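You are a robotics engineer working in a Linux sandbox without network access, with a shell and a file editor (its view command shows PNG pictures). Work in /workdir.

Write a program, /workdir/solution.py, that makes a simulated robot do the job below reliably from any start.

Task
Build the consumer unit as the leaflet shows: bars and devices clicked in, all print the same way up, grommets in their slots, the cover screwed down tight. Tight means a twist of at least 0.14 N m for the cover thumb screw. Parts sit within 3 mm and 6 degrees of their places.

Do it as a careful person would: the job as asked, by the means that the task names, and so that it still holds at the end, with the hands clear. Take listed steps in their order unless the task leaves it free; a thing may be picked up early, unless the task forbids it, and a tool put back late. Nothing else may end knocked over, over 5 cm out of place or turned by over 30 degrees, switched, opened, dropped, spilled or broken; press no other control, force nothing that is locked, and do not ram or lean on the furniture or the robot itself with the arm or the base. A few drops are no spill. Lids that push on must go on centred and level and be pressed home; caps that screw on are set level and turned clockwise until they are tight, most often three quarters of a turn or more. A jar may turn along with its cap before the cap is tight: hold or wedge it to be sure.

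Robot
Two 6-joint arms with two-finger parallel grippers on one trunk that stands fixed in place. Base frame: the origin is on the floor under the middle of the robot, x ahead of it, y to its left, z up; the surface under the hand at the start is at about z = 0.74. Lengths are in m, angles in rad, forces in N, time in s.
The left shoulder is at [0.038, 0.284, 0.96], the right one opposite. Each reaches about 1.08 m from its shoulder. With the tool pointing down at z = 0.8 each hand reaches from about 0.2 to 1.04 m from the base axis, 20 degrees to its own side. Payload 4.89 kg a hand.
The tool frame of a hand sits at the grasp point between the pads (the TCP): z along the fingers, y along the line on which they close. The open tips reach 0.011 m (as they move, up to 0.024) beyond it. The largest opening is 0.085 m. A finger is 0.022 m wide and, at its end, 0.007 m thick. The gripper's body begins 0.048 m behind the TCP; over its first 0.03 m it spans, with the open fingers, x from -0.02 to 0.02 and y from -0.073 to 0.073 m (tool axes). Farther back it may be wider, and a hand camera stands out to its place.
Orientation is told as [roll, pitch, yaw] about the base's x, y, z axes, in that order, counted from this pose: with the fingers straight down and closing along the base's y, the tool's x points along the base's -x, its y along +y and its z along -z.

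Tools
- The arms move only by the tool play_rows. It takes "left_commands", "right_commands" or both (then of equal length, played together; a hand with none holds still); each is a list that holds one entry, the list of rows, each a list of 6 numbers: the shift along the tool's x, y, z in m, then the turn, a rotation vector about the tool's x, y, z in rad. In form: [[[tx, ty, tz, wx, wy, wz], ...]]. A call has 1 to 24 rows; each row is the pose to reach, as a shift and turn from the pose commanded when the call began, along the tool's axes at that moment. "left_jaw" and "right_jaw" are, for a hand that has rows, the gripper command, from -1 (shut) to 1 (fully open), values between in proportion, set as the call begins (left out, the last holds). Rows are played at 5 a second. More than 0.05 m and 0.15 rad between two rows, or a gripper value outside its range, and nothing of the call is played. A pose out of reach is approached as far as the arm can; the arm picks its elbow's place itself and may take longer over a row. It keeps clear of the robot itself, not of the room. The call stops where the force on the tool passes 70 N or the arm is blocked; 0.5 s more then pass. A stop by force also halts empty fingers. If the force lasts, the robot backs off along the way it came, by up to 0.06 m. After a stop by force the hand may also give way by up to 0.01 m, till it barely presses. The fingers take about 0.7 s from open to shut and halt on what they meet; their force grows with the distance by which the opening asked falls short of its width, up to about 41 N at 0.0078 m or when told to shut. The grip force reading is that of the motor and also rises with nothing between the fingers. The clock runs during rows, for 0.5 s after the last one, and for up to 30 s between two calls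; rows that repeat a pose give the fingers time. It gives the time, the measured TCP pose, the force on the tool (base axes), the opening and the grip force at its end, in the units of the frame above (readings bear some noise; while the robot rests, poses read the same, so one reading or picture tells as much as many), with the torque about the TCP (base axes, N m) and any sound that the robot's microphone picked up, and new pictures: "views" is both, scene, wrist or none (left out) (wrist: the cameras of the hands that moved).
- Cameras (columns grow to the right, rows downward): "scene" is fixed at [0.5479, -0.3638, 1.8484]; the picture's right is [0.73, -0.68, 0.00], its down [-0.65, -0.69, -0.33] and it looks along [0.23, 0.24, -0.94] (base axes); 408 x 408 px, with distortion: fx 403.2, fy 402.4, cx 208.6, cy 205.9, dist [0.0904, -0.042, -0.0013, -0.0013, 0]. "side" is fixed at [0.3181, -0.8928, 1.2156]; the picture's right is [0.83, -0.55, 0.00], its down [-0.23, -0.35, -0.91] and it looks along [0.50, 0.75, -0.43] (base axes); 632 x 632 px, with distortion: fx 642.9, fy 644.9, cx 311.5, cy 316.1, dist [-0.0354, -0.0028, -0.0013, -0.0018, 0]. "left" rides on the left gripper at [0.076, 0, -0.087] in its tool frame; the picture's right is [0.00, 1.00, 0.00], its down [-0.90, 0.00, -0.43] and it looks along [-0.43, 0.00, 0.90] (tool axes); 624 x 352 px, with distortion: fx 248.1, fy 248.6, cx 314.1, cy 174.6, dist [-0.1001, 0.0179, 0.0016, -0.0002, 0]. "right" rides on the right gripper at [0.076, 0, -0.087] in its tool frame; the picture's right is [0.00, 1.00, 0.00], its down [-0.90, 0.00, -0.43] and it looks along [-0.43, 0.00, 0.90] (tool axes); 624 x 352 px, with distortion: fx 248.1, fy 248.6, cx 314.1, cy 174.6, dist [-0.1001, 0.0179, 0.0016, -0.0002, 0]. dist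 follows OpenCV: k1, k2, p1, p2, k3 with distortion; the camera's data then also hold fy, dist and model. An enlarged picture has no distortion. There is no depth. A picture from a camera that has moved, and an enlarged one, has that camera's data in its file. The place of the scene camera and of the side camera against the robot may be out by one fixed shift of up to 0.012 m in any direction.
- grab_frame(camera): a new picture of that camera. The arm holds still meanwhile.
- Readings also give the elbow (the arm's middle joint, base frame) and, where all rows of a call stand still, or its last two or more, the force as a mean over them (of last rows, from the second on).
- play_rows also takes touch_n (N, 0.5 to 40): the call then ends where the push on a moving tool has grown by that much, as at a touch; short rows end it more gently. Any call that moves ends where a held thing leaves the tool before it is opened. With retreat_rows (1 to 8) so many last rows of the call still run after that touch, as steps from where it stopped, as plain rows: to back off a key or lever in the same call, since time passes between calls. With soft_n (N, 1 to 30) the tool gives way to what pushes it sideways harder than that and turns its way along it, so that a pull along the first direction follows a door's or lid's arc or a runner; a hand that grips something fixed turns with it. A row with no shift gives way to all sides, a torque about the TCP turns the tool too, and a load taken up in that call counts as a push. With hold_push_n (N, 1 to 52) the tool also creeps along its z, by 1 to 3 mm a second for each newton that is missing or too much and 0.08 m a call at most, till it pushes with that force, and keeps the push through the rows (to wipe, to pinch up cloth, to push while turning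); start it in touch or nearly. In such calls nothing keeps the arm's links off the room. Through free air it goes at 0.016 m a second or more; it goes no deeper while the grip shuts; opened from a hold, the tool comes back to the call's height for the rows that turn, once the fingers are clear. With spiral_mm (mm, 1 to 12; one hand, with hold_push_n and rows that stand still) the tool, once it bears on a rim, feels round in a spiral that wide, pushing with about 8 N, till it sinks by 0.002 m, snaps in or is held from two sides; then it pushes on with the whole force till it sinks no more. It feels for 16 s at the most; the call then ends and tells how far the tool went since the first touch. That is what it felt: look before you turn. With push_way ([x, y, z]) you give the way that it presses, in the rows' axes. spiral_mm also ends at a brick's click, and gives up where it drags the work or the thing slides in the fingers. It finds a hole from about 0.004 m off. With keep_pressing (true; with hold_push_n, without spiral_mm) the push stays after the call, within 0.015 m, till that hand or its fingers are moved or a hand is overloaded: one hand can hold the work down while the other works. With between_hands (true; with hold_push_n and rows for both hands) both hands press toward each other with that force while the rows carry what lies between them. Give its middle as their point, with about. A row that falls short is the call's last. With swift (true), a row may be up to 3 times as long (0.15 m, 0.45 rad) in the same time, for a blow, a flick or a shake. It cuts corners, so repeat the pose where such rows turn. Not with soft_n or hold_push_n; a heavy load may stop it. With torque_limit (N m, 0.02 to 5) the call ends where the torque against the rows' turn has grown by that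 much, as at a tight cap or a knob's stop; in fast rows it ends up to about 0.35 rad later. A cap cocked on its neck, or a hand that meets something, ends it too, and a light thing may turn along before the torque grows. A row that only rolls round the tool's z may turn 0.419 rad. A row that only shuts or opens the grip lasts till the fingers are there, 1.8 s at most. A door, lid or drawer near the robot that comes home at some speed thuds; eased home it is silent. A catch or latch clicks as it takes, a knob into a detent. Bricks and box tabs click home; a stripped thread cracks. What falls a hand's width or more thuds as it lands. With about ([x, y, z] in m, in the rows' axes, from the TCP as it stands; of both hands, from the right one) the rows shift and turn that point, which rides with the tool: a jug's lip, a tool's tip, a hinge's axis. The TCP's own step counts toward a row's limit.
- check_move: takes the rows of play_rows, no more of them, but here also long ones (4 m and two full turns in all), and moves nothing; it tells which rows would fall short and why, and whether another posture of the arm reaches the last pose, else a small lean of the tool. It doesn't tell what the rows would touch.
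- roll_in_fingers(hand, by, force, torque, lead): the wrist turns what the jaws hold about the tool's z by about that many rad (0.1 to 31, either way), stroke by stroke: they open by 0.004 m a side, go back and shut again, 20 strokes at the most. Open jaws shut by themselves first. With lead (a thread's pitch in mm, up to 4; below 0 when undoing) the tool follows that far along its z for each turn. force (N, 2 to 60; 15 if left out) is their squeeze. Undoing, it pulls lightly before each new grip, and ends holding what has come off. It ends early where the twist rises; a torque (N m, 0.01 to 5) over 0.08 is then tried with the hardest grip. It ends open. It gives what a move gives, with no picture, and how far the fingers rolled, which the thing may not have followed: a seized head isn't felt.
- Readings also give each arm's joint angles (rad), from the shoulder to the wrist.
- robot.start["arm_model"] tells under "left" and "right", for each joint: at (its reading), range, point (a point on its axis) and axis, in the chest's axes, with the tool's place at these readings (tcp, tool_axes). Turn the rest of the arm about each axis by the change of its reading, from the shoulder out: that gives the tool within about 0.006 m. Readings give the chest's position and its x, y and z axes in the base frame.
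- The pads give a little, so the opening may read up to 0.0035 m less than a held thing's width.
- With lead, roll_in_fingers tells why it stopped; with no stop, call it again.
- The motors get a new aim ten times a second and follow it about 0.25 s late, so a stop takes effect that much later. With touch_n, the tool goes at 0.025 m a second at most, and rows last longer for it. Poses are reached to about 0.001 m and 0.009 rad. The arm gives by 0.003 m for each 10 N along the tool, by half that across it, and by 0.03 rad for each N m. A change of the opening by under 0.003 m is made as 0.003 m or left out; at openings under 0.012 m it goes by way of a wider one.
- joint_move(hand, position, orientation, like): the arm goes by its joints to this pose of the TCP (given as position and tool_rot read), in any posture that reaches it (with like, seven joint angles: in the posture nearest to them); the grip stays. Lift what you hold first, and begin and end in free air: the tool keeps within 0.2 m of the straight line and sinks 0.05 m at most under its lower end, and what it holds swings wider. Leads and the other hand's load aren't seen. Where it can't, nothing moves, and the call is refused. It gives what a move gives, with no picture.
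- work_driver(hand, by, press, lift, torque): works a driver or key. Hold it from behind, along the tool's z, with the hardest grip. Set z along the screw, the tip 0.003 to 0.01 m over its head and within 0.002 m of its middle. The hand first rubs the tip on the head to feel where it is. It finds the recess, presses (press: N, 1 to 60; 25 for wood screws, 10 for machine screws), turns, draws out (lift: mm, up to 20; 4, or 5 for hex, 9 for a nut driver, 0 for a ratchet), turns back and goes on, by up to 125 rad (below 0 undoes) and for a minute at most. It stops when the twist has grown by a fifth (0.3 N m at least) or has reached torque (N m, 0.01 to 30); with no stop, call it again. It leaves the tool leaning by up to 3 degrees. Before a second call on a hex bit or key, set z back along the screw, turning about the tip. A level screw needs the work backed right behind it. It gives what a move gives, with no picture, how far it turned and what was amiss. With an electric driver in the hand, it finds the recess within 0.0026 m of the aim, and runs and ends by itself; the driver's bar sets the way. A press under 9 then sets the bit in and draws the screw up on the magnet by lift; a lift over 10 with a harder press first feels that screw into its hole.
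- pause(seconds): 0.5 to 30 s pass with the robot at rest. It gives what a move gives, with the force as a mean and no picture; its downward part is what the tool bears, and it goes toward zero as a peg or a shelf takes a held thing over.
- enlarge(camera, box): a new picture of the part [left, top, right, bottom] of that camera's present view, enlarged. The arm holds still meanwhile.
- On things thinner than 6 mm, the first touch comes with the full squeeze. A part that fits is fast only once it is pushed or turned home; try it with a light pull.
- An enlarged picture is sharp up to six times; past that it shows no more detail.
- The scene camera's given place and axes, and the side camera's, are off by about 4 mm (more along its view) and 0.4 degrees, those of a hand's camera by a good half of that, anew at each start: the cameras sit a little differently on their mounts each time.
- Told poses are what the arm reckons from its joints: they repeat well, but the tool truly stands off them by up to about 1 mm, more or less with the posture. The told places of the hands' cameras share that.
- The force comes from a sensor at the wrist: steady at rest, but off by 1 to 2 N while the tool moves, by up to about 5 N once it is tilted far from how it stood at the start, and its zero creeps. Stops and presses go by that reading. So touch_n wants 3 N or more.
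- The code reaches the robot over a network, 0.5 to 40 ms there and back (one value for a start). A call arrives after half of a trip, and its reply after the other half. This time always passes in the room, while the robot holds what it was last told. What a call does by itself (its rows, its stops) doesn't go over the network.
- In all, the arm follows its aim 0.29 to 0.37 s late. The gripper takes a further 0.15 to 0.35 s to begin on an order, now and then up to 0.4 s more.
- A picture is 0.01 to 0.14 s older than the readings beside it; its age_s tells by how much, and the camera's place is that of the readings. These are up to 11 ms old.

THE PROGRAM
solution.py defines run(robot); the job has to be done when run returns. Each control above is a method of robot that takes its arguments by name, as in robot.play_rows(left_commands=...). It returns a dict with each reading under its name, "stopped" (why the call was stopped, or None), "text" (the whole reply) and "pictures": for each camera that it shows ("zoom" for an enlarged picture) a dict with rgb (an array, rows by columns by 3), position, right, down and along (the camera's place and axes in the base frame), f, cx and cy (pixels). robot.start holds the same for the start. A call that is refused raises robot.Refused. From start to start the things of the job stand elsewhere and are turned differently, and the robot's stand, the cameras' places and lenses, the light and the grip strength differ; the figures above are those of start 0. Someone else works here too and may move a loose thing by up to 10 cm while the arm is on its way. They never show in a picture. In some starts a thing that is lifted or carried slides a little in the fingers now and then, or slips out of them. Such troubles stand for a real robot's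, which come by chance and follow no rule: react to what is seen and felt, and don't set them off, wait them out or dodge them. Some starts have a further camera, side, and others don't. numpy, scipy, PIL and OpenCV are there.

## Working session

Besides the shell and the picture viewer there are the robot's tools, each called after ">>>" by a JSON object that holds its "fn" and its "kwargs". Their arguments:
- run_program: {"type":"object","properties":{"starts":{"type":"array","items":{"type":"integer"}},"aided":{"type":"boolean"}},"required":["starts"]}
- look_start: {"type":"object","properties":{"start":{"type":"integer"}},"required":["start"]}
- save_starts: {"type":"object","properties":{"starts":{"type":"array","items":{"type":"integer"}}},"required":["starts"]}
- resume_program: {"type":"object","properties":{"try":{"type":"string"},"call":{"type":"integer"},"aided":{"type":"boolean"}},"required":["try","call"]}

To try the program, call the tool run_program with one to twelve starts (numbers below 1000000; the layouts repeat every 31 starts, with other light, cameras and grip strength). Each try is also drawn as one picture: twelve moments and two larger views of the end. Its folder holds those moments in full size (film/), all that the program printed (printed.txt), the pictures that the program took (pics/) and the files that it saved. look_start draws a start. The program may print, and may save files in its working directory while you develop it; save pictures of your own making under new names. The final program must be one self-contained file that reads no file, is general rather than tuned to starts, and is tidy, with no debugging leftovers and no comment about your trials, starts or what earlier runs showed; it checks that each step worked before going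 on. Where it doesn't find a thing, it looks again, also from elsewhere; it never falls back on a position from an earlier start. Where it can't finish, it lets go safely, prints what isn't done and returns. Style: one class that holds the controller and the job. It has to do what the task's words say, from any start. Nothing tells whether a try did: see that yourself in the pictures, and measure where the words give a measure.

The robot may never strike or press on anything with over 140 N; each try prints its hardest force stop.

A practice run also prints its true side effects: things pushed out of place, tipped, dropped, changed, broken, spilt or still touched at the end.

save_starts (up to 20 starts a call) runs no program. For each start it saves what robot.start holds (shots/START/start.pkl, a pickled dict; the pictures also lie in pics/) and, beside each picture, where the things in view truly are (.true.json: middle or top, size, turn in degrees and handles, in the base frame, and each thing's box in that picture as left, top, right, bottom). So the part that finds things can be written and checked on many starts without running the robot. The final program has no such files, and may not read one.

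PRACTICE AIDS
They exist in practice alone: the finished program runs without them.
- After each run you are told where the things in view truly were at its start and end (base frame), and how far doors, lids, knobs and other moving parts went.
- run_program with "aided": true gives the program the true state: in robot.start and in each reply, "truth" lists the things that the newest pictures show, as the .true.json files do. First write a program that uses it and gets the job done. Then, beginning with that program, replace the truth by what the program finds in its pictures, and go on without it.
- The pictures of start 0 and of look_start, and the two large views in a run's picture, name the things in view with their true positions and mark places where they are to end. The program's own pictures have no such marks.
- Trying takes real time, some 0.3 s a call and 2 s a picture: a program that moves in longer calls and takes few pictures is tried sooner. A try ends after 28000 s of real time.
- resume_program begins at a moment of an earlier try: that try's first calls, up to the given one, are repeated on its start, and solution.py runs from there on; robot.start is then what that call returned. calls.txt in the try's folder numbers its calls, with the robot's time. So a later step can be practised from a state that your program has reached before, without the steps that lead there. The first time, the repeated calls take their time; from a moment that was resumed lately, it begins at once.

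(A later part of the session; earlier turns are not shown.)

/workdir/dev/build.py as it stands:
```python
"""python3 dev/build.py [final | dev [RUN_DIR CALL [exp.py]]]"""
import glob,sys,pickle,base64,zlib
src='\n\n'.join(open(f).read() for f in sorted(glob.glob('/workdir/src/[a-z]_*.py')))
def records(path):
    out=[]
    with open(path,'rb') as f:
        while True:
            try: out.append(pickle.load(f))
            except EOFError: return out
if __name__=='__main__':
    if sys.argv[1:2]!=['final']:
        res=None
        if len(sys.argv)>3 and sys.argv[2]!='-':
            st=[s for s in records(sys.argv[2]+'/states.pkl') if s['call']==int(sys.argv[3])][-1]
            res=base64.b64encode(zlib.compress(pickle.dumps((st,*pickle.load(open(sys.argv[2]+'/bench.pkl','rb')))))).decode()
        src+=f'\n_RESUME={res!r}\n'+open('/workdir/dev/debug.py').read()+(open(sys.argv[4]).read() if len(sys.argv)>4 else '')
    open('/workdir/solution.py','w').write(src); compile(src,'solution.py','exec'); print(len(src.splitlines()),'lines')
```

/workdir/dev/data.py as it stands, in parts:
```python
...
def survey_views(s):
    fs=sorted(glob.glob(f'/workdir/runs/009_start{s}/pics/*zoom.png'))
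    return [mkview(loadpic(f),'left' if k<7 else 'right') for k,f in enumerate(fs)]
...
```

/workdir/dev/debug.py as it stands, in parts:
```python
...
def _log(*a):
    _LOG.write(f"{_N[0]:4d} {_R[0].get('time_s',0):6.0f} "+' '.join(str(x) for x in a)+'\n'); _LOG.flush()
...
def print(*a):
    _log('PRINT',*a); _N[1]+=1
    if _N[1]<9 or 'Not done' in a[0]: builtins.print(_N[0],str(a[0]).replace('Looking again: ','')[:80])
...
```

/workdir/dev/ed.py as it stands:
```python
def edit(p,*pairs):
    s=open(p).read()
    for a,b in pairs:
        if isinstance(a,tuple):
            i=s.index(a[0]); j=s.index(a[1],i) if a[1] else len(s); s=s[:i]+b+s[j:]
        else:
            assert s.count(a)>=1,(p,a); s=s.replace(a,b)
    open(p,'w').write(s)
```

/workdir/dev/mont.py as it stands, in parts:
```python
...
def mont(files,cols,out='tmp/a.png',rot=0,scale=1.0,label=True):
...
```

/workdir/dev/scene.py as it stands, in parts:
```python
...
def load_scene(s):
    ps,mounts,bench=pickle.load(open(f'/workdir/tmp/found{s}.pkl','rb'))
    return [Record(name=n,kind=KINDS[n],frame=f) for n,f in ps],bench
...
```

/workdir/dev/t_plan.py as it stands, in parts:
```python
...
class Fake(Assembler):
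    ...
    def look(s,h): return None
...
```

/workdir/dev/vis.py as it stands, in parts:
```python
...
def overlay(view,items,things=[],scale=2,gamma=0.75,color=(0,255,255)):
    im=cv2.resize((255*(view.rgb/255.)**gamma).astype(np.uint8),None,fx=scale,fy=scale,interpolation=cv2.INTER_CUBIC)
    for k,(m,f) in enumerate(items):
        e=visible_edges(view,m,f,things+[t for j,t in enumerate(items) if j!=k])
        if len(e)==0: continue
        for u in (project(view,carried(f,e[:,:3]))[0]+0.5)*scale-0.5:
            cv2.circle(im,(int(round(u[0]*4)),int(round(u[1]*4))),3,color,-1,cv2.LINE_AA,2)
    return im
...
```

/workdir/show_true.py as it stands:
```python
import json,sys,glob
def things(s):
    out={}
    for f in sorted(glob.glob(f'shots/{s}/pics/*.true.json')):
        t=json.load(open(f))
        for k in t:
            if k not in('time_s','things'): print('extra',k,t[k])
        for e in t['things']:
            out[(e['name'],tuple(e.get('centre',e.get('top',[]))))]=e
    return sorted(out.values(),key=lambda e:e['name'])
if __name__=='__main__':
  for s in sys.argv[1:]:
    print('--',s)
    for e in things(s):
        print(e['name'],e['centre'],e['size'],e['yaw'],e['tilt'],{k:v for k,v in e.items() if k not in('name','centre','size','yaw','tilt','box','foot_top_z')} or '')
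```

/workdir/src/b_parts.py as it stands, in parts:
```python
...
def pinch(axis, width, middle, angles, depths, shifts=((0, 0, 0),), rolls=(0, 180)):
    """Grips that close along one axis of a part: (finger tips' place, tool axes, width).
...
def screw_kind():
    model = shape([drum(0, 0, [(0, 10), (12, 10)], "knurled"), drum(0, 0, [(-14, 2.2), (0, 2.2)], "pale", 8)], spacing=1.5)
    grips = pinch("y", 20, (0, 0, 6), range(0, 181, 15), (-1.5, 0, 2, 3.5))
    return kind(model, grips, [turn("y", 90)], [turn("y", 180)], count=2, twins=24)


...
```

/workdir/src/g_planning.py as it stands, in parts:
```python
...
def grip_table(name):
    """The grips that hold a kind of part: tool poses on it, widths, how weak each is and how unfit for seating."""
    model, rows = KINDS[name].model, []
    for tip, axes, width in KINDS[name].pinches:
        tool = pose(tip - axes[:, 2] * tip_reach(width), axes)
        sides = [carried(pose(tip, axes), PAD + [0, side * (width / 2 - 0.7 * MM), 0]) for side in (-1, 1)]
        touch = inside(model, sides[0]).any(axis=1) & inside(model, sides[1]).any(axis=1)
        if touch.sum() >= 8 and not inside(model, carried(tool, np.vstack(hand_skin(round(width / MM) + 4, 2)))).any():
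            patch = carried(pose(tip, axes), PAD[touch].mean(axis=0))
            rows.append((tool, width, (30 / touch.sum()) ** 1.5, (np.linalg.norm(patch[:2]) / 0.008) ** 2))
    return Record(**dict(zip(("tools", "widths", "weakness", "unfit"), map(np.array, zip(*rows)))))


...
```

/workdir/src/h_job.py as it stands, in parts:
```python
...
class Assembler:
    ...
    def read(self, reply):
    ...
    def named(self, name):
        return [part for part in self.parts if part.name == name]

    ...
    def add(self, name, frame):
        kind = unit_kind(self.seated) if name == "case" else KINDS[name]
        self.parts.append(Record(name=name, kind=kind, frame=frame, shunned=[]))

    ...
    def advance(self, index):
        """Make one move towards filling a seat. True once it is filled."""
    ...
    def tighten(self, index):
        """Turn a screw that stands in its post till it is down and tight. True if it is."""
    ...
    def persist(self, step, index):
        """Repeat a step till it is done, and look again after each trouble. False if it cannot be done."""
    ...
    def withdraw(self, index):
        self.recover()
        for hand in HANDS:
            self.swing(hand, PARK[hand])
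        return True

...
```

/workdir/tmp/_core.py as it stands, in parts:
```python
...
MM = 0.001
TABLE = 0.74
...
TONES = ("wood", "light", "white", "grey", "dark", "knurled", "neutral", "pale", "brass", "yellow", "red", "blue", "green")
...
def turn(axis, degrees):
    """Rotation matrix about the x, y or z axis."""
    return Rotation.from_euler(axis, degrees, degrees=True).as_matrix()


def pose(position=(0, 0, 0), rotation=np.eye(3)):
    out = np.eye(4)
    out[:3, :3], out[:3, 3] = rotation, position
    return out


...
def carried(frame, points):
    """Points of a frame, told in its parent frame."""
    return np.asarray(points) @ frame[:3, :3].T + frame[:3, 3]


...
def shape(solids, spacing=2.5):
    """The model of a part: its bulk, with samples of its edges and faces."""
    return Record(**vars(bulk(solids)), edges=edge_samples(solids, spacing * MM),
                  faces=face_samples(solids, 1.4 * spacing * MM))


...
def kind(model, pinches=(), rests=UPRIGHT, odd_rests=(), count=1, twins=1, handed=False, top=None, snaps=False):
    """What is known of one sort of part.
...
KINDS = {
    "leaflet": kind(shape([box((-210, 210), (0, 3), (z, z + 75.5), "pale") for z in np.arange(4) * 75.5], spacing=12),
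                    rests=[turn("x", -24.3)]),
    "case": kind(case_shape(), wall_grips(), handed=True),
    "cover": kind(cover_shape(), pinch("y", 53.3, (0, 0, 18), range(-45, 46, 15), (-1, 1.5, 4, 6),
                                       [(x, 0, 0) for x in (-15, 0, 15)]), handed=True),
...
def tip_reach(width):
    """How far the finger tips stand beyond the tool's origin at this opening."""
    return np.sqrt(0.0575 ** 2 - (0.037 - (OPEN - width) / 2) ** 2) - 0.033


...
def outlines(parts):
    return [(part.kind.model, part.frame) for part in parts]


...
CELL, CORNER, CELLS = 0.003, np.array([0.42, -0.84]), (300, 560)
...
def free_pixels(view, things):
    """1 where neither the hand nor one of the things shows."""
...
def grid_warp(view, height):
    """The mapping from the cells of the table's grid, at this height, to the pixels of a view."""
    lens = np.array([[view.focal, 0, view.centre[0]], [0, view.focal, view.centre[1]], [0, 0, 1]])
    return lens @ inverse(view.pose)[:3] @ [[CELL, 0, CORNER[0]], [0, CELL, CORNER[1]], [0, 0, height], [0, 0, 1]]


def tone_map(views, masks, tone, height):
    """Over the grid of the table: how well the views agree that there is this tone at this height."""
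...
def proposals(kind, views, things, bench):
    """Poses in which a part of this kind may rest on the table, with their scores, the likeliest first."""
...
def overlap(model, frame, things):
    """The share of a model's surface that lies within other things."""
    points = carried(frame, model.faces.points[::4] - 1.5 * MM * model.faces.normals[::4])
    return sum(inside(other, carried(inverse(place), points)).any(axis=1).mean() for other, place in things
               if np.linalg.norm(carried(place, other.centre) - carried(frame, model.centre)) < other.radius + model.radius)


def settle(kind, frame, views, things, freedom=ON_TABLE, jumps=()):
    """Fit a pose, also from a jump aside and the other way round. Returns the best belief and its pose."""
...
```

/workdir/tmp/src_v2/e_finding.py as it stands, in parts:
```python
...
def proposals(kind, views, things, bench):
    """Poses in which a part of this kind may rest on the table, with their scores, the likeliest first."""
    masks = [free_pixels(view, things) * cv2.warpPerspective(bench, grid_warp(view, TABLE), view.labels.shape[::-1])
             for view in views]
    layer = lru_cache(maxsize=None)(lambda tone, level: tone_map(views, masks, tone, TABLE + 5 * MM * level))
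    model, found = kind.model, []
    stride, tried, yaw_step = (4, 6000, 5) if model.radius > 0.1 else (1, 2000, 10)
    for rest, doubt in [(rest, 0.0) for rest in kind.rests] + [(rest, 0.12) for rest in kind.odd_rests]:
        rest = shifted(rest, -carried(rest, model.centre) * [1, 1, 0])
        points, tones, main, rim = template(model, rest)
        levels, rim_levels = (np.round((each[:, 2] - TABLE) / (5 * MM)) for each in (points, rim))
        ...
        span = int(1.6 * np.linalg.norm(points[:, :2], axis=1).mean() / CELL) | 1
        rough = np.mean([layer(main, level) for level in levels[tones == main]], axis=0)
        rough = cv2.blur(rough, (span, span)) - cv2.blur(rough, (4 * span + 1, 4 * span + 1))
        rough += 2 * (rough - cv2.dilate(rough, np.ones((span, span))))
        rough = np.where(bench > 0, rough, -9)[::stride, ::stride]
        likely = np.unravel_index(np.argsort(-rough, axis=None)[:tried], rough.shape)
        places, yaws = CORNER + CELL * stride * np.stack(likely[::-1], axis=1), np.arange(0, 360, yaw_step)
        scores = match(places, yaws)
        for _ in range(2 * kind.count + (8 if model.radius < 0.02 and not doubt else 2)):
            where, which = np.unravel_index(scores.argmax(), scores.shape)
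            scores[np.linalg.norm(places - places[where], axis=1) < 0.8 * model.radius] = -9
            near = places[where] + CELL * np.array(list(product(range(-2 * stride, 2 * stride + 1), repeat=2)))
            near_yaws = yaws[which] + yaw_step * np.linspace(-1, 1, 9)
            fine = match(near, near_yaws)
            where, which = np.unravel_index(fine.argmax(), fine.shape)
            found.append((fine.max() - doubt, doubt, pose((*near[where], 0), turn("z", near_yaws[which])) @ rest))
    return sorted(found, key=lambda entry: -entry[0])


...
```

```bash
cd /workdir; python3 - <<'EOF'
import sys; sys.path.insert(0,'dev')
from ed import edit
edit('src/b_parts.py',('''    grips = pinch("y", 20, (0, 0, 6), range(0, 181, 15), (-1.5, 0, 2, 3.5))
''','''    grips = pinch("y", 20, (0, 0, 6), range(0, 181, 15), (-1.5, 0, 2, 3.5))
    grips += pinch("z", 26, (0, 0, -1), (0,), (5, 7), [(x, 0, 0) for x in (-6, 0, 6)])
'''))
edit('src/g_planning.py',("if touch.sum() >= 8 and","if touch.sum() >= (3 if name == \"screw\" else 8) and"),("(30 / touch.sum()) ** 1.5,","min((30 / touch.sum()) ** 1.5, 9),"))
EOF
cat > tmp/t.py <<'EOF'
import sys; sys.path.insert(0,'/workdir/dev')
from scene import *
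g=grip_table('screw')
for t,w,k,u in zip(g.tools,g.widths,g.weakness,g.unfit):
    if t[1,1]>0 or w>0.021: print(w,t[:3,2].round(2),(carried(t,[0,0,tip_reach(w)])*1000).round(1),round(k,1),round(u,1),end=' | ')
EOF
python3 tmp/t.py | cut -c1-3500; export LATE=1 OMP_NUM_THREADS=1 OPENBLAS_NUM_THREADS=1; python3 dev/t_plan.py 2 7 3 8
```

```text
0.02 [ 0.  0. -1.] [0.  0.  7.5] 9.0 0.0 | 0.02 [ 0.  0. -1.] [0. 0. 6.] 6.1 0.0 | 0.02 [ 0.  0. -1.] [0. 0. 4.] 4.0 0.0 | 0.02 [ 0.  0. -1.] [0.  0.  2.5] 2.8 0.0 | 0.02 [-0.26  0.   -0.97] [0.4 0.  7.4] 7.3 0.0 | 0.02 [-0.26  0.   -0.97] [0. 0. 6.] 4.5 0.0 | 0.02 [-0.26  0.   -0.97] [-0.5  0.   4.1] 3.1 0.0 | 0.02 [-0.26  0.   -0.97] [-0.9  0.   2.6] 2.2 0.0 | 0.02 [-0.5   0.   -0.87] [0.8 0.  7.3] 7.3 0.0 | 0.02 [-0.5   0.   -0.87] [0. 0. 6.] 5.2 0.0 | 0.02 [-0.5   0.   -0.87] [-1.   0.   4.3] 3.1 0.0 | 0.02 [-0.5   0.   -0.87] [-1.7  0.   3. ] 2.2 0.0 | 0.02 [-0.71  0.   -0.71] [1.1 0.  7.1] 9.0 0.0 | 0.02 [-0.71  0.   -0.71] [0. 0. 6.] 7.3 0.0 | 0.02 [-0.71  0.   -0.71] [-1.4  0.   4.6] 4.0 0.0 | 0.02 [-0.71  0.   -0.71] [-2.5  0.   3.5] 2.2 0.0 | 0.02 [-0.87  0.   -0.5 ] [1.3 0.  6.8] 9.0 0.1 | 0.02 [-0.87  0.   -0.5 ] [0. 0. 6.] 4.5 0.0 | 0.02 [-0.87  0.   -0.5 ] [-1.7  0.   5. ] 2.3 0.0 | 0.02 [-0.87  0.   -0.5 ] [-3.   0.   4.2] 1.8 0.0 | 0.02 [-0.97  0.   -0.26] [1.4 0.  6.4] 9.0 0.1 | 0.02 [-0.97  0.   -0.26] [0. 0. 6.] 5.2 0.1 | 0.02 [-0.97  0.   -0.26] [-1.9  0.   5.5] 2.6 0.0 | 0.02 [-0.97  0.   -0.26] [-3.4  0.   5.1] 1.7 0.0 | 0.02 [-1.  0. -0.] [1.5 0.  6. ] 9.0 0.1 | 0.02 [-1.  0. -0.] [0. 0. 6.] 4.5 0.1 | 0.02 [-1.  0. -0.] [-2.  0.  6.] 2.3 0.0 | 0.02 [-1.  0. -0.] [-3.5  0.   6. ] 1.7 0.0 | 0.02 [-0.97  0.    0.26] [1.4 0.  5.6] 9.0 0.1 | 0.02 [-0.97  0.    0.26] [0. 0. 6.] 5.2 0.1 | 0.02 [-0.97  0.    0.26] [-1.9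  0.   6.5] 2.6 0.0 | 0.02 [-0.97  0.    0.26] [-3.4  0.   6.9] 1.7 0.0 | 0.02 [-0.87  0.    0.5 ] [1.3 0.  5.2] 9.0 0.1 | 0.02 [-0.87  0.    0.5 ] [0. 0. 6.] 4.5 0.0 | 0.02 [-0.87  0.    0.5 ] [-1.7  0.   7. ] 2.3 0.0 | 0.02 [-0.87  0.    0.5 ] [-3.   0.   7.7] 1.8 0.0 | 0.02 [-0.71  0.    0.71] [1.1 0.  4.9] 9.0 0.0 | 0.02 [-0.71  0.    0.71] [0. 0. 6.] 7.3 0.0 | 0.02 [-0.71  0.    0.71] [-1.4  0.   7.4] 4.0 0.0 | 0.02 [-0.71  0.    0.71] [-2.5  0.   8.5] 2.2 0.0 | 0.02 [-0.5   0.    0.87] [0.8 0.  4.7] 7.3 0.0 | 0.02 [-0.5   0.    0.87] [0. 0. 6.] 5.2 0.0 | 0.02 [-0.5   0.    0.87] [-1.   0.   7.7] 3.1 0.0 | 0.02 [-0.5   0.    0.87] [-1.7  0.   9. ] 2.2 0.0 | 0.02 [-0.26  0.    0.97] [0.4 0.  4.6] 7.3 0.0 | 0.02 [-0.26  0.    0.97] [0. 0. 6.] 4.5 0.0 | 0.02 [-0.26  0.    0.97] [-0.5  0.   7.9] 3.1 0.0 | 0.02 [-0.26  0.    0.97] [-0.9  0.   9.4] 2.2 0.0 | 0.02 [-0.  0.  1.] [0.  0.  4.5] 9.0 0.0 | 0.02 [-0.  0.  1.] [0. 0. 6.] 6.1 0.0 | 0.02 [-0.  0.  1.] [-0.  0.  8.] 4.0 0.0 | 0.02 [-0.  0.  1.] [-0.   0.   9.5] 2.8 0.0 | 0.026000000000000002 [ 0.  1. -0.] [-6.  5. -1.] 9.0 0.0 | 0.026000000000000002 [ 0.  1. -0.] [ 0.  5. -1.] 9.0 0.0 | 0.026000000000000002 [ 0.  1. -0.] [ 6.  5. -1.] 9.0 0.0 | 0.026000000000000002 [ 0.  1. -0.] [-6.  7. -1.] 9.0 0.0 | 0.026000000000000002 [ 0.  1. -0.] [ 0.  7. -1.] 9.0 0.0 | 0.026000000000000002 [ 0.  1. -0.] [ 6.  7. -1.] 9.0 0.0 | 0.026000000000000002 [ 0.  1. -0.] [-6.  5. -1.] 9.0 0.0 | 0.026000000000000002 [ 0.  1. -0.] [ 0.  5. -1.] 9.0 0.0 | 0.026000000000000002 [ 0.  1. -0.] [ 6.  5. -1.] 9.0 0.0 | 0.026000000000000002 [ 0.  1. -0.] [-6.  7. -1.] 9.0 0.0 | 0.026000000000000002 [ 0.  1. -0.] [ 0.  7. -1.] 9.0 0.0 | 0.026000000000000002 [ 0.  1. -0.] [ 6.  7. -1.] 9.0 0.0 | 
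2 7 route 1 |cover l26[0>0]14!screw drag r30 [134. -44.] by [ -60. -110.] l53[0>0]6|screw l20[-30>60]17|screw l20[-45>45]19
7 7 route 1 |cover l26[30>0]14!screw drag l45 [-44.  88.] by [-30. -20.] l53[0>0]6|screw l20[-30>60]17|screw r20[60>60]39 r20[-30>60]17
3 3 route 1 |cover l20[0>0]7!screw drag l30 [20. 88.] by [-50.  20.] l53[0>0]6|screw l20[-30>60]17|screw r20[-30>60]17
8 4 route 1 |cover l20[15>15]7!screw drag l15 [-95.  88.] by [-40. -30.] l53[0>0]3|screw l20[-30>60]17|screw l20[0>0]24 r20[-30>60]17
```

```bash
cd /workdir; cat > dev/exp2.py <<'EOF'
def _EXP(a):
    def tr(tag):
        a.read(a.robot.pause(seconds=0.5)); _log(tag,[{k:v for k,v in t.items() if k not in('box','size')} for t in (_A[0] or []) if 'screw' in t['name']])
    up=[p for p in a.named('screw') if p.frame[2,2]>0.9][0]; up.name='stand'
    a.advance(16); tr('placed'); a.tighten(16); a.look('left'); tr('tight')
    up.name='screw'
    a.persist(a.advance,17); tr('placed'); a.persist(a.tighten,17); a.look('right'); tr('tight')
    a.withdraw(None)
EOF
python3 dev/build.py dev runs/012_start0 549 dev/exp2.py
```

```text
1768 lines
```

>>> {"fn": "resume_program", "kwargs": {"try": "012_start0", "call": 549, "aided": true}}

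```text
start 0: the program ran to its end; ended at 1445 s after 95 calls; force stops 0; side effects: none; picture: runs/016_start0/film.png
truly, at the start (base frame, m): consumer unit case middle [0.846, -0.007, 0.767], turned -90.0 degrees; cable entry grommet middle [0.68, 0.428, 0.754], turned -22.0 degrees; cable entry grommet middle [0.671, 0.288, 0.754], turned 132.0 degrees; cable entry grommet middle [0.612, 0.06, 0.754], turned -50.0 degrees; consumer unit cover middle [0.841, 0.303, 0.751], turned -106.0 degrees; main isolator middle [1.0, -0.438, 0.758], turned -128.0 degrees; residual current device middle [0.64, -0.264, 0.758], turned 28.0 degrees; red plug-on breaker middle [0.949, -0.314, 0.777], turned -81.0 degrees; yellow plug-on breaker middle [0.822, -0.392, 0.777], turned -84.0 degrees; blue plug-on breaker middle [0.8, -0.225, 0.777], turned -90.0 degrees; blue plug-on breaker middle [0.763, -0.326, 0.777], turned -97.0 degrees; green plug-on breaker middle [0.927, -0.253, 0.777], turned -71.0 degrees; green plug-on breaker middle [0.791, -0.277, 0.777], turned -88.0 degrees; grey way blank middle [0.672, -0.123, 0.749], turned 4.0 degrees; grey way blank middle [0.763, -0.53, 0.749], turned 18.0 degrees; blue neutral bar middle [0.711, -0.421, 0.747], turned -179.0 degrees
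truly, at the end (base frame, m): consumer unit case middle [0.836, -0.015, 0.767], turned -90.0 degrees; cable entry grommet middle [0.748, 0.045, 0.78], turned -90.0 degrees; cable entry grommet middle [0.748, -0.015, 0.78], turned 90.0 degrees; cable entry grommet middle [0.748, -0.075, 0.78], turned -90.0 degrees; consumer unit cover middle [0.837, -0.015, 0.797], turned -90.0 degrees; main isolator middle [0.836, 0.075, 0.783], turned -89.0 degrees; residual current device middle [0.836, 0.039, 0.783], turned -90.0 degrees; red plug-on breaker middle [0.836, 0.012, 0.783], turned -90.0 degrees; yellow plug-on breaker middle [0.836, -0.006, 0.783], turned -89.0 degrees; blue plug-on breaker middle [0.836, -0.042, 0.783], turned -90.0 degrees; blue plug-on breaker middle [0.836, -0.024, 0.783], turned -90.0 degrees; green plug-on breaker middle [0.837, -0.078, 0.783], turned -90.0 degrees; green plug-on breaker middle [0.837, -0.06, 0.783], turned -90.0 degrees; grey way blank middle [0.837, -0.114, 0.779], turned -90.0 degrees; grey way blank middle [0.837, -0.096, 0.779], turned -90.0 degrees; cover thumb screw middle [0.901, -0.126, 0.796], turned 65.0 degrees
seated 18 troubles 0 real 499
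```

```bash
cd /workdir; cut -c1-330 runs/016_start0/log.txt
```

```text
 549   1000 ==  16 screw real 1
 549   1000 move screw left w 20 tilt -30 > 60 cost 17.3 final from [704.2 2.5 750.0] tip [0.0 0.0 6.0]
 552   1007  confirm #0 screw 0.56 [0.0 -1.0 0.7][-3.5 0.0 -0.0]
 555   1012  confirm #1 screw 0.54 
 558   1017  grasp True w 0.0201 F [0.8, 0.2, 2.3]
 561   1024  held #2 0.66 [0.1 0.1 -0.5][-0.0 0.7 -0.0]
 561   1024  case #2 0.71 341 [-0.1 -0.4 0.0][0.0 0.1 0.0]
 564   1030  held #3 0.78 [0.1 0.2 -0.5][-0.0 -0.3 0.0]
 564   1030  case #3 0.71 415 [-0.0 0.0 -0.1][0.0 0.1 0.1]
 567   1035  feel calls 2 off [-0.3 0.3 2.9] F [5.2, 0.4, 1.5]
 568   1037  push 8 [-0.1 0.1 -0.1] F [4.8, 0.4, 9.8] w 0.0201
 572   1042  case #4 0.71 208 [-0.2 -0.2 -0.1][-0.0 0.0 0.0]
 572   1042  misfit [-0.7 -0.0 -2.4][0.0 0.8 0.0] snapped False
 573   1044 placed [{'name': 'cover thumb screw', 'centre': [0.68, 0.13, 0.757], 'yaw': 155.0, 'tilt': 0, 'foot_top_z': [0.743, 0.771]}]
 573   1044 == tighten 16 screw real 41
 575   1049  case #5 0.79 291 [-0.2 0.5 0.2][-0.0 0.0 0.1]
 578   1116  roll 18.8 False z [89.4 87.6] w 0.0295 strokes: 7
 580   1118  case #6 0.8 449 [0.6 -0.1 -0.2][-0.0 -0.1 -0.1]
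 583   1190  roll 18.8 False z [87.4 85.9] w 0.0291 strokes: 7
 585   1191  case #7 0.8 384 [-0.3 -0.1 0.1][-0.0 -0.0 -0.0]
 588   1214   ! roll_in_fingers  the twist at the wrist rose to the torque asked for
 588   1214  roll 18.8 True z [85.8 85.7] w 0.0295 stopped: the twist at the wrist rose to the torque asked for
 590   1215  case #8 0.71 318 [0.1 0.4 -0.1][0.0 0.1 0.1]
 593   1218 tight [{'name': 'cover thumb screw', 'centre': [0.68, 0.13, 0.757], 'yaw': 155.0, 'tilt': 0, 'foot_top_z': [0.743, 0.771]}]
 593   1218 ==  17 screw real 248
 593   1218 move screw right w 20 tilt 0 > 0 cost 7.5 final from [679.7 129.6 758.0] tip [0.0 0.0 2.5]
 596   1227  confirm #10 screw 0.63 
 599   1232  confirm #11 screw 0.63 
 602   1236  grasp True w 0.0201 F [0.9, 0.0, -0.1]
 605   1242  held #12 0.71 [1.4 0.0 -0.2][0.0 0.4 0.0]
 605   1242  case #12 0.82 241 [1.1 -0.3 1.0][0.0 -0.1 0.1]
 608   1247  held #13 0.7 [0.3 -0.1 -0.5][0.0 -0.6 -0.0]
 608   1247  case #13 0.76 188 [-0.2 -0.2 0.2][-0.0 -0.1 0.1]
 612   1254  feel calls 3 off [0.1 -0.7 2.3] F [-0.7, -0.8, 0.4]
 613   1255  push 8 [0.1 0.0 0.0] F [-2.1, -1.0, 7.9] w 0.0201
 617   1260  case #14 0.81 192 [-0.2 0.4 0.5][-0.0 -0.1 -0.1]
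 617   1260  misfit [1.5 -0.3 -4.3][-0.2 -0.4 -0.0] snapped False
 618   1262 placed [{'name': 'cover thumb screw', 'centre': [0.901, -0.126, 0.801], 'yaw': 66.0, 'tilt': 0, 'foot_top_z': [0.787, 0.815]}]
 618   1262 == tighten 17 screw real 297
 620   1266  case #15 0.88 415 [-0.4 0.3 0.2][0.0 0.0 0.0]
 623   1335  roll 18.8 False z [89.6 88.5] w 0.0291 strokes: 7
 625   1336  case #16 0.76 331 [-0.0 -0.9 -0.2][-0.2 0.0 0.1]
 629   1409  roll 18.8 False z [86.5 84.6] w 0.0295 strokes: 7
 631   1410  case #17 0.74 320 [-0.2 0.1 -0.3][-0.2 0.0 -0.0]
 635   1432   ! roll_in_fingers  the twist at the wrist rose to the torque asked for
 635   1432  roll 18.8 True z [85.9 86.4] w 0.0291 stopped: the twist at the wrist rose to the torque asked for
 637   1434  case #18 0.85 406 [-0.2 0.7 -0.2][0.0 -0.0 0.1]
 640   1436 tight [{'name': 'cover thumb screw', 'centre': [0.901, -0.126, 0.796], 'yaw': 65.0, 'tilt': 0, 'foot_top_z': [0.782, 0.81]}]
```

View /workdir/runs/016_start0/film.png

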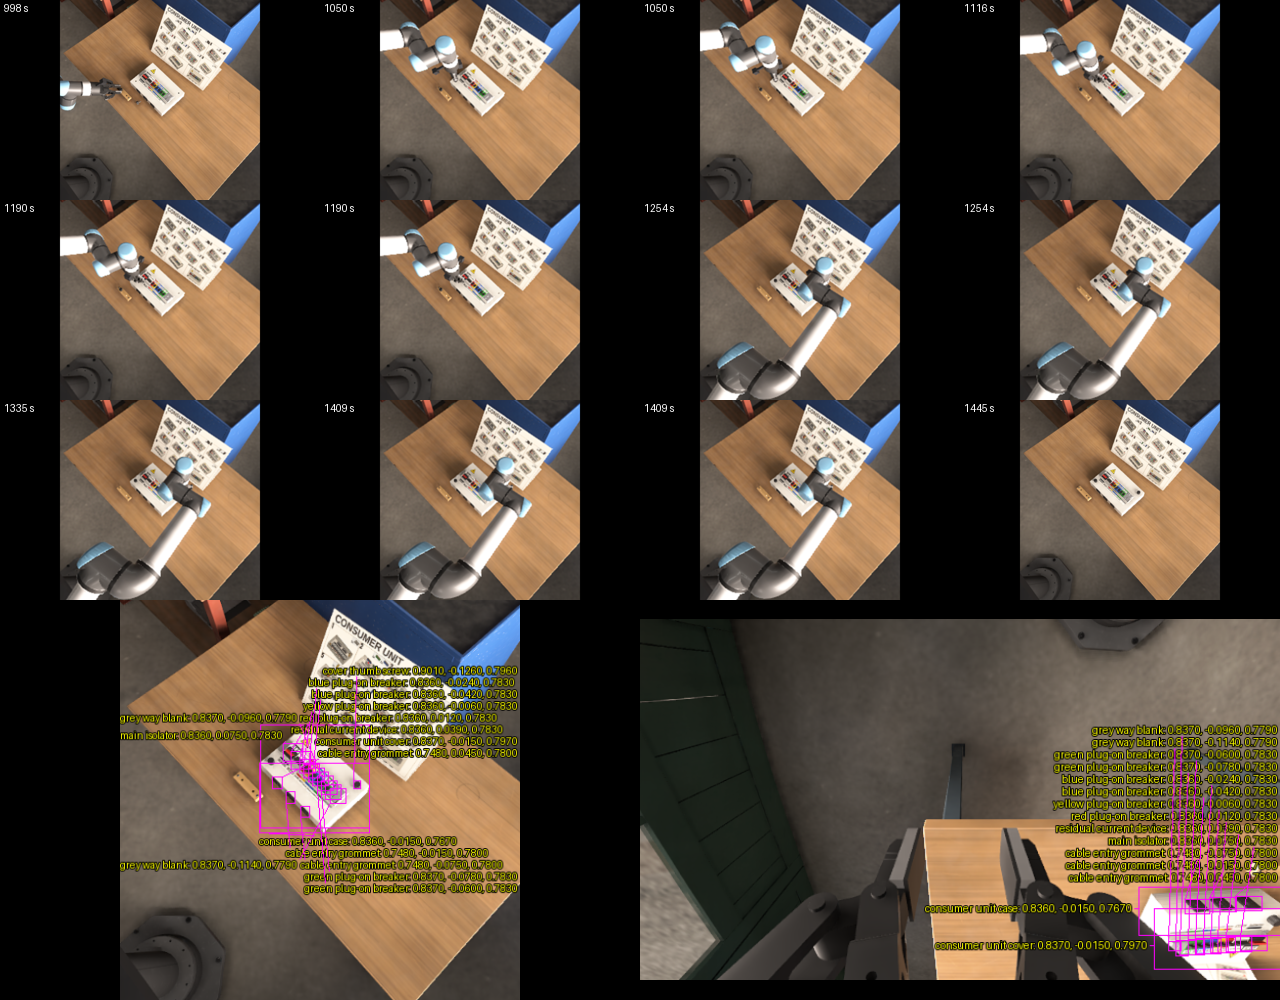

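```bash
cd /workdir; cat > tmp/t.py <<'EOF'
import sys; sys.path.insert(0,'/workdir/dev')
from data import *
from scene import load_scene
s=13; V=survey_views(s); P,bench=load_scene(s); ps,mounts,_=pickle.load(open(f'tmp/found{s}.pkl','rb'))
for v in V: v.pose=v.told@mounts[v.hand]
print([p.frame[:3,3] for p in P if p.name=='screw'],[ (t['name'],t['centre']) for t in true_things(s) if 'screw' in t['name']])
th=outlines(P); K=KINDS['screw']
L=proposals(K,V,th,bench)
for sc,d,F in L[:8]:
    b,G=settle(K,F,V,th); print(round(sc,2),d,F[:3,3],round(b,2),G[:3,3],round(overlap(K.model,G,th),2))
mont([overlay(V[i],th,scale=1) for i in (0,1,2,8)],2,out='/workdir/tmp/v.png')
EOF
python3 tmp/t.py
```

```text
[array([0.6301, 0.2866, 0.75  ])] []
0.61 0.0 [ 1.0209 -0.1795  0.75  ] 0.34 [ 1.024  -0.1793  0.75  ] 0.0
0.58 0.0 [ 1.0348 -0.16    0.75  ] 0.28 [ 1.0333 -0.1596  0.75  ] 0.0
0.55 0.0 [ 1.0652 -0.134   0.75  ] 0.29 [ 1.0629 -0.1312  0.75  ] 0.0
0.53 0.0 [ 1.0539 -0.1376  0.75  ] 0.22 [ 1.0608 -0.1378  0.75  ] 0.0
0.5 0.0 [ 1.0826 -0.1341  0.75  ] 0.25 [ 1.077  -0.1261  0.75  ] 0.0
0.49 0.0 [ 1.0945 -0.1342  0.75  ] 0.24 [ 1.0963 -0.1273  0.75  ] 0.0
0.49 0.12 [ 1.023 -0.18   0.752] 0.14 [ 1.0188 -0.1802  0.752 ] 0.0
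0.48 0.0 [ 1.1157 -0.1371  0.75  ] 0.22 [ 1.1102 -0.1299  0.75  ] 0.0
```

View /workdir/tmp/v.png

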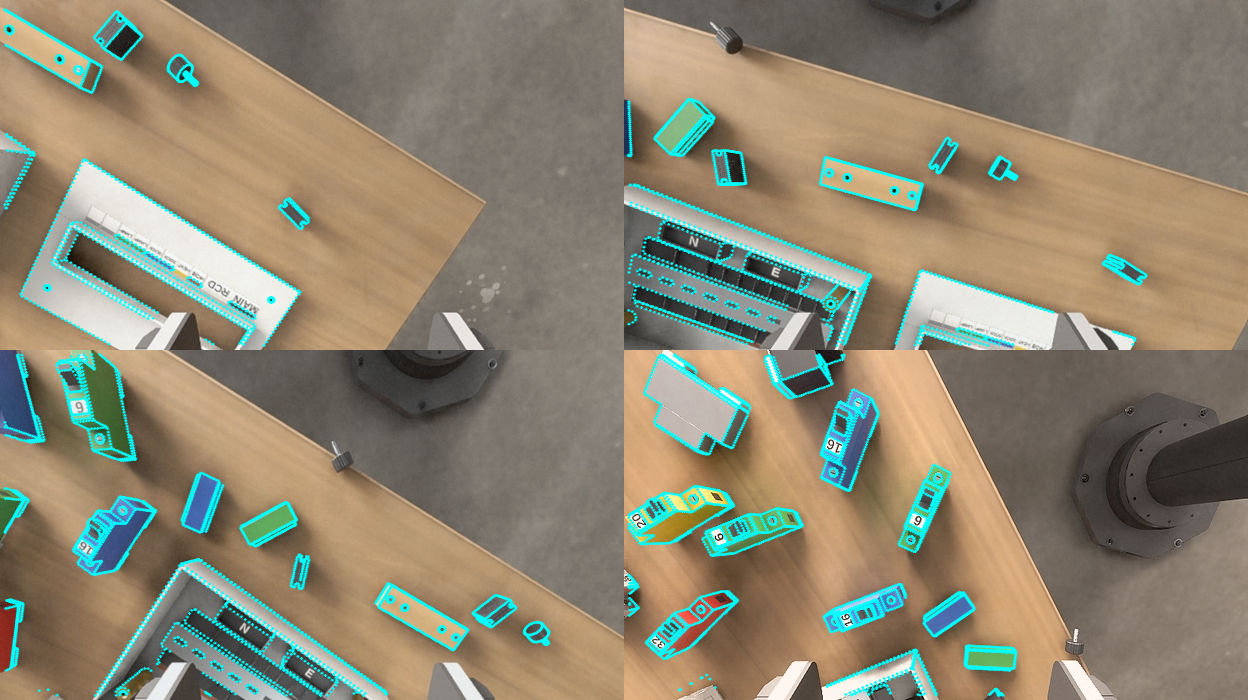

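```bash
cd /workdir; ls shots shots/13/pics | head -40 | tr '\n' ' '; python3 - <<'EOF'
import json,glob
for s in range(16):
    o=set()
    for f in glob.glob(f'/workdir/shots/{s}/pics/*.true.json'):
        d=json.load(open(f)); d=d if isinstance(d,list) else d.get('things',d)
        for t in d:
            if 'screw' in t['name']: o.add(tuple(t['centre']))
    print(s,o,end='; ')
from PIL import Image
im=Image.open('/workdir/shots/13/pics/000_scene.png'); im.crop((20,100,260,340)).resize((720,720),Image.LANCZOS).save('/workdir/tmp/v.png')
EOF
```

```text
shots: 0 1 10 11 12 13 14 15 2 3 4 5 6 7 8 9  shots/13/pics: 000_left.json 000_left.png 000_left.true.json 000_right.json 000_right.png 000_right.true.json 000_scene.json 000_scene.png 000_scene.true.json 000_side.json 000_side.png 000_side.true.json 0 set(); 1 set(); 2 set(); 3 set(); 4 set(); 5 set(); 6 set(); 7 set(); 8 set(); 9 set(); 10 set(); 11 set(); 12 set(); 13 set(); 14 set(); 15 set(); 
```

View /workdir/tmp/v.png

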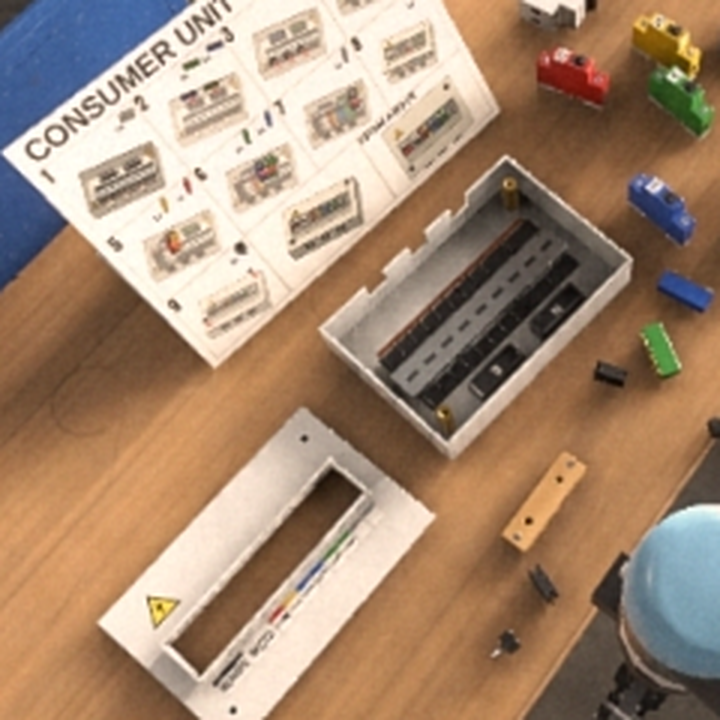

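```bash
cd /workdir; cat > tmp/t.py <<'EOF'
import sys; sys.path.insert(0,'/workdir/dev')
from data import *
from scene import load_scene
s=13; V=survey_views(s); P,bench=load_scene(s); ps,mounts,_=pickle.load(open(f'tmp/found{s}.pkl','rb'))
for v in V: v.pose=v.told@mounts[v.hand]
th=outlines(P); K=KINDS['screw']
r,c=np.nonzero(bench); print('front',CORNER[0]+CELL*c.min())
v=V[2]; d=v.pose[:3,:3]@np.r_[(np.array([341,110])-v.centre)/v.focal,1]; p=v.pose[:3,3]+d*(0.75-v.pose[2,3])/d[2]; print(p)
b,F=max((settle(K,pose((*p[:2],0),turn('z',y))@K.rests[0],V,th) for y in (0,30)),key=lambda e:e[0]); print(b,F[:3,3],F[:3,2])
masks=[free_pixels(view, th) * cv2.warpPerspective(bench, grid_warp(view, TABLE), view.labels.shape[::-1]) for view in V]
i,j=np.rint((p[:2]-CORNER)/CELL).astype(int)
for h in (0.75,0.76): print(np.round(10*tone_map(V,masks,TONES.index('knurled'),h)[j-6:j+7,i-7:i+8]).astype(int))
band=bench.copy(); band[:,c.min()+12:]=0
for sc,d,G in proposals(K,V,th,band)[:6]: print(round(sc,2),d,G[:3,3],round(settle(K,G,V,th)[0],2))
EOF
python3 tmp/t.py
```

```text
front 0.582
[ 0.5838 -0.0086  0.75  ]
0.6732437836568015 [ 0.5814 -0.0121  0.75  ] [ 0.5027  0.8645 -0.    ]
[[ -7  -7  -7  -7  -7  -7  -8 -10 -10 -10 -10 -10 -10 -10 -10]
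 [ -7  -7  -7  -7  -7  -7  -8 -10 -10 -10 -10 -10 -10 -10 -10]
 [ -7  -7  -7  -7  -7  -7  -8  -7 -10 -10 -10 -10 -10 -10 -10]
 [ -7  -7  -7  -7  -7  -7  -4  -4  -4 -10 -10 -10 -10 -10 -10]
 [ -7  -7  -7  -7  -7  -7  -1   7   7  -6 -10 -10 -10 -10 -10]
 [ -7  -7  -7  -7  -7  -7  -3   7   8   7  -8 -10 -10 -10 -10]
 [ -7  -7  -7  -7  -7  -7  -3   8   8   8   1 -10 -10 -10 -10]
 [ -7  -7  -7  -7  -7  -7  -7   8   6   6   0 -10 -10 -10 -10]
 [ -7  -7  -7  -7  -7  -7  -2   4   4  -1  -2 -10 -10 -10 -10]
 [ -7  -7  -7  -7  -7  -7  -7   1   1  -2  -9 -10 -10 -10 -10]
 [ -7  -7  -7  -7  -7  -7  -1  -4  -5  -8 -10 -10 -10 -10 -10]
 [ -7  -7  -7  -7  -7  -7  -5  -8  -5 -10 -10 -10 -10 -10 -10]
 [ -7  -7  -7  -7  -7  -7   1 -10 -10 -10 -10 -10 -10 -10 -10]]
[[ -7  -7  -7  -7  -7  -7  -7 -10 -10 -10 -10 -10 -10 -10 -10]
 [ -7  -7  -7  -7  -7  -7  -7 -10 -10 -10 -10 -10 -10 -10 -10]
 [ -7  -7  -7  -7  -7  -7  -7  -5  -4  -4 -10 -10 -10 -10 -10]
 [ -7  -7  -7  -7  -7  -7  -7  -5  -4  -4 -10 -10 -10 -10 -10]
 [ -7  -7  -7  -7  -7  -7  -7  -1   1  -4 -10  -9 -10 -10 -10]
 [ -7  -7  -7  -7  -7  -7  -7   6   7   4  -6  -4 -10 -10 -10]
 [ -7  -7  -7  -7  -7  -7  -7   6   7   7  -1  -4  -4 -10 -10]
 [ -7  -7  -7  -7  -7  -7  -7   6   7   7   7  -4  -4 -10 -10]
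 [ -7  -7  -7  -7  -7  -7  -7   7   7   6  -1  -6  -6  -8 -10]
 [ -7  -7  -7  -7  -7  -7  -7   7   5  -1  -4  -5  -6 -10 -10]
 [ -7  -7  -7  -7  -7  -7  -7   1  -4  -4  -4  -5 -10 -10 -10]
 [ -7  -7  -7  -7  -7  -7  -7   3  -4  -4  -4 -10 -10 -10 -10]
 [ -7  -7  -7  -7  -7  -7  -7  -2  -4  -4  -9 -10 -10 -10 -10]]
0.42 0.0 [ 0.5886 -0.0082  0.75  ] 0.48
0.19 0.12 [ 0.588 -0.009  0.752] 0.25
-0.01 0.0 [0.5858 0.0024 0.75  ] 0.33
-0.24 0.12 [0.588 0.003 0.752] 0.02
-0.38 0.0 [ 0.5829 -0.5457  0.75  ] 0.03
-0.41 0.0 [ 0.579 -0.529  0.75 ] 0.29
```

```bash
cd /workdir; python3 - <<'EOF'
import sys; sys.path.insert(0,'dev')
from ed import edit
edit('src/e_finding.py',('''    masks = [free_pixels(view, things) * cv2.warpPerspective(bench''','''    bench = cv2.dilate(bench, np.ones((5, 5)))
    masks = [free_pixels(view, things) * cv2.warpPerspective(bench'''),
('''        for _ in range(2 * kind.count + (8 if model.radius < 0.02 and not doubt else 2)):''','''        for rank in range(2 * kind.count + (8 if model.radius < 0.02 and not doubt else 2)):'''),
("axis=1) < 0.8 * model.radius] = -9","axis=1) < 0.8 * model.radius + 4 * MM * rank] = -9"))
EOF
cat > tmp/t.py <<'EOF'
import sys; sys.path.insert(0,'/workdir/dev')
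from data import *
from scene import load_scene
s=13; V=survey_views(s); P,bench=load_scene(s); ps,mounts,_=pickle.load(open(f'tmp/found{s}.pkl','rb'))
for v in V: v.pose=v.told@mounts[v.hand]
th=outlines(P); K=KINDS['screw']
for sc,d,G in proposals(K,V,th,bench)[:14]: print(round(sc,2),d,G[:3,3],round(settle(K,G,V,th)[0],2))
EOF
python3 tmp/t.py
```

```text
0.74 0.0 [ 0.5826 -0.0112  0.75  ] 0.69
0.63 0.12 [ 0.585 -0.006  0.752] 0.36
0.61 0.0 [ 1.0209 -0.1795  0.75  ] 0.34
0.58 0.0 [ 1.0348 -0.16    0.75  ] 0.28
0.55 0.0 [ 1.0652 -0.134   0.75  ] 0.29
0.49 0.0 [ 1.0945 -0.1342  0.75  ] 0.24
0.49 0.12 [ 1.023 -0.18   0.752] 0.14
0.48 0.0 [ 1.1245 -0.1372  0.75  ] 0.21
0.44 0.12 [ 1.035 -0.162  0.752] 0.28
0.43 0.12 [ 1.071 -0.123  0.752] 0.29
0.41 0.0 [1.1421 0.2193 0.75  ] 0.22
0.41 0.0 [ 1.1601 -0.1945  0.75  ] 0.18
0.39 0.0 [ 1.114  -0.1887  0.75  ] 0.09
0.39 0.0 [ 1.1634 -0.1328  0.75  ] 0.13
```

```bash
cd /workdir; export OMP_NUM_THREADS=1 OPENBLAS_NUM_THREADS=1; (timeout 560 python3 dev/t_find.py 0 1 2 3 4 5 > tmp/fa.txt 2>&1 &  timeout 560 python3 dev/t_find.py 6 7 8 9 13 14 > tmp/fb.txt 2>&1; wait); cut -c1-90 tmp/fa.txt tmp/fb.txt; python3 dev/build.py
```

```text
0 time 31 min score [(0.57, 'screw'), (0.63, 'isolator'), (0.68, 'blue bar')] [array([-0.6
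1 time 31 min score [(0.63, 'leaflet'), (0.66, 'blank'), (0.67, 'screw')] [array([ 2. , -0
2 time 31 min score [(0.58, 'grommet'), (0.58, 'leaflet'), (0.69, 'isolator')] [array([-1.
3 time 32 min score [(0.63, 'leaflet'), (0.68, 'screw'), (0.71, 'grommet')] [array([-0.2, 
4 time 32 min score [(0.65, 'leaflet'), (0.66, 'screw'), (0.72, 'screw')] [array([ 1.1,  2
5 RCD BAD [0.77] [4.6 7. ] 5.5
5 time 32 min score [(0.49, 'leaflet'), (0.63, 'grommet'), (0.64, 'screw')] [array([ 1.6, 
6 time 28 min score [(0.66, 'green breaker'), (0.66, 'isolator'), (0.67, 'screw')] [array(
7 time 30 min score [(0.6, 'leaflet'), (0.61, 'isolator'), (0.61, 'screw')] [array([ 1.8, 
8 time 32 min score [(0.56, 'leaflet'), (0.69, 'blank'), (0.69, 'screw')] [array([ 1.6,  0
9 time 33 min score [(0.62, 'leaflet'), (0.71, 'green bar'), (0.72, 'screw')] [array([ 1.2
13 time 31 min score [(0.6, 'leaflet'), (0.69, 'grommet'), (0.7, 'grommet')] [array([-1. ,
14 time 33 min score [(0.62, 'green breaker'), (0.65, 'yellow breaker'), (0.66, 'blank')] 
1761 lines
```

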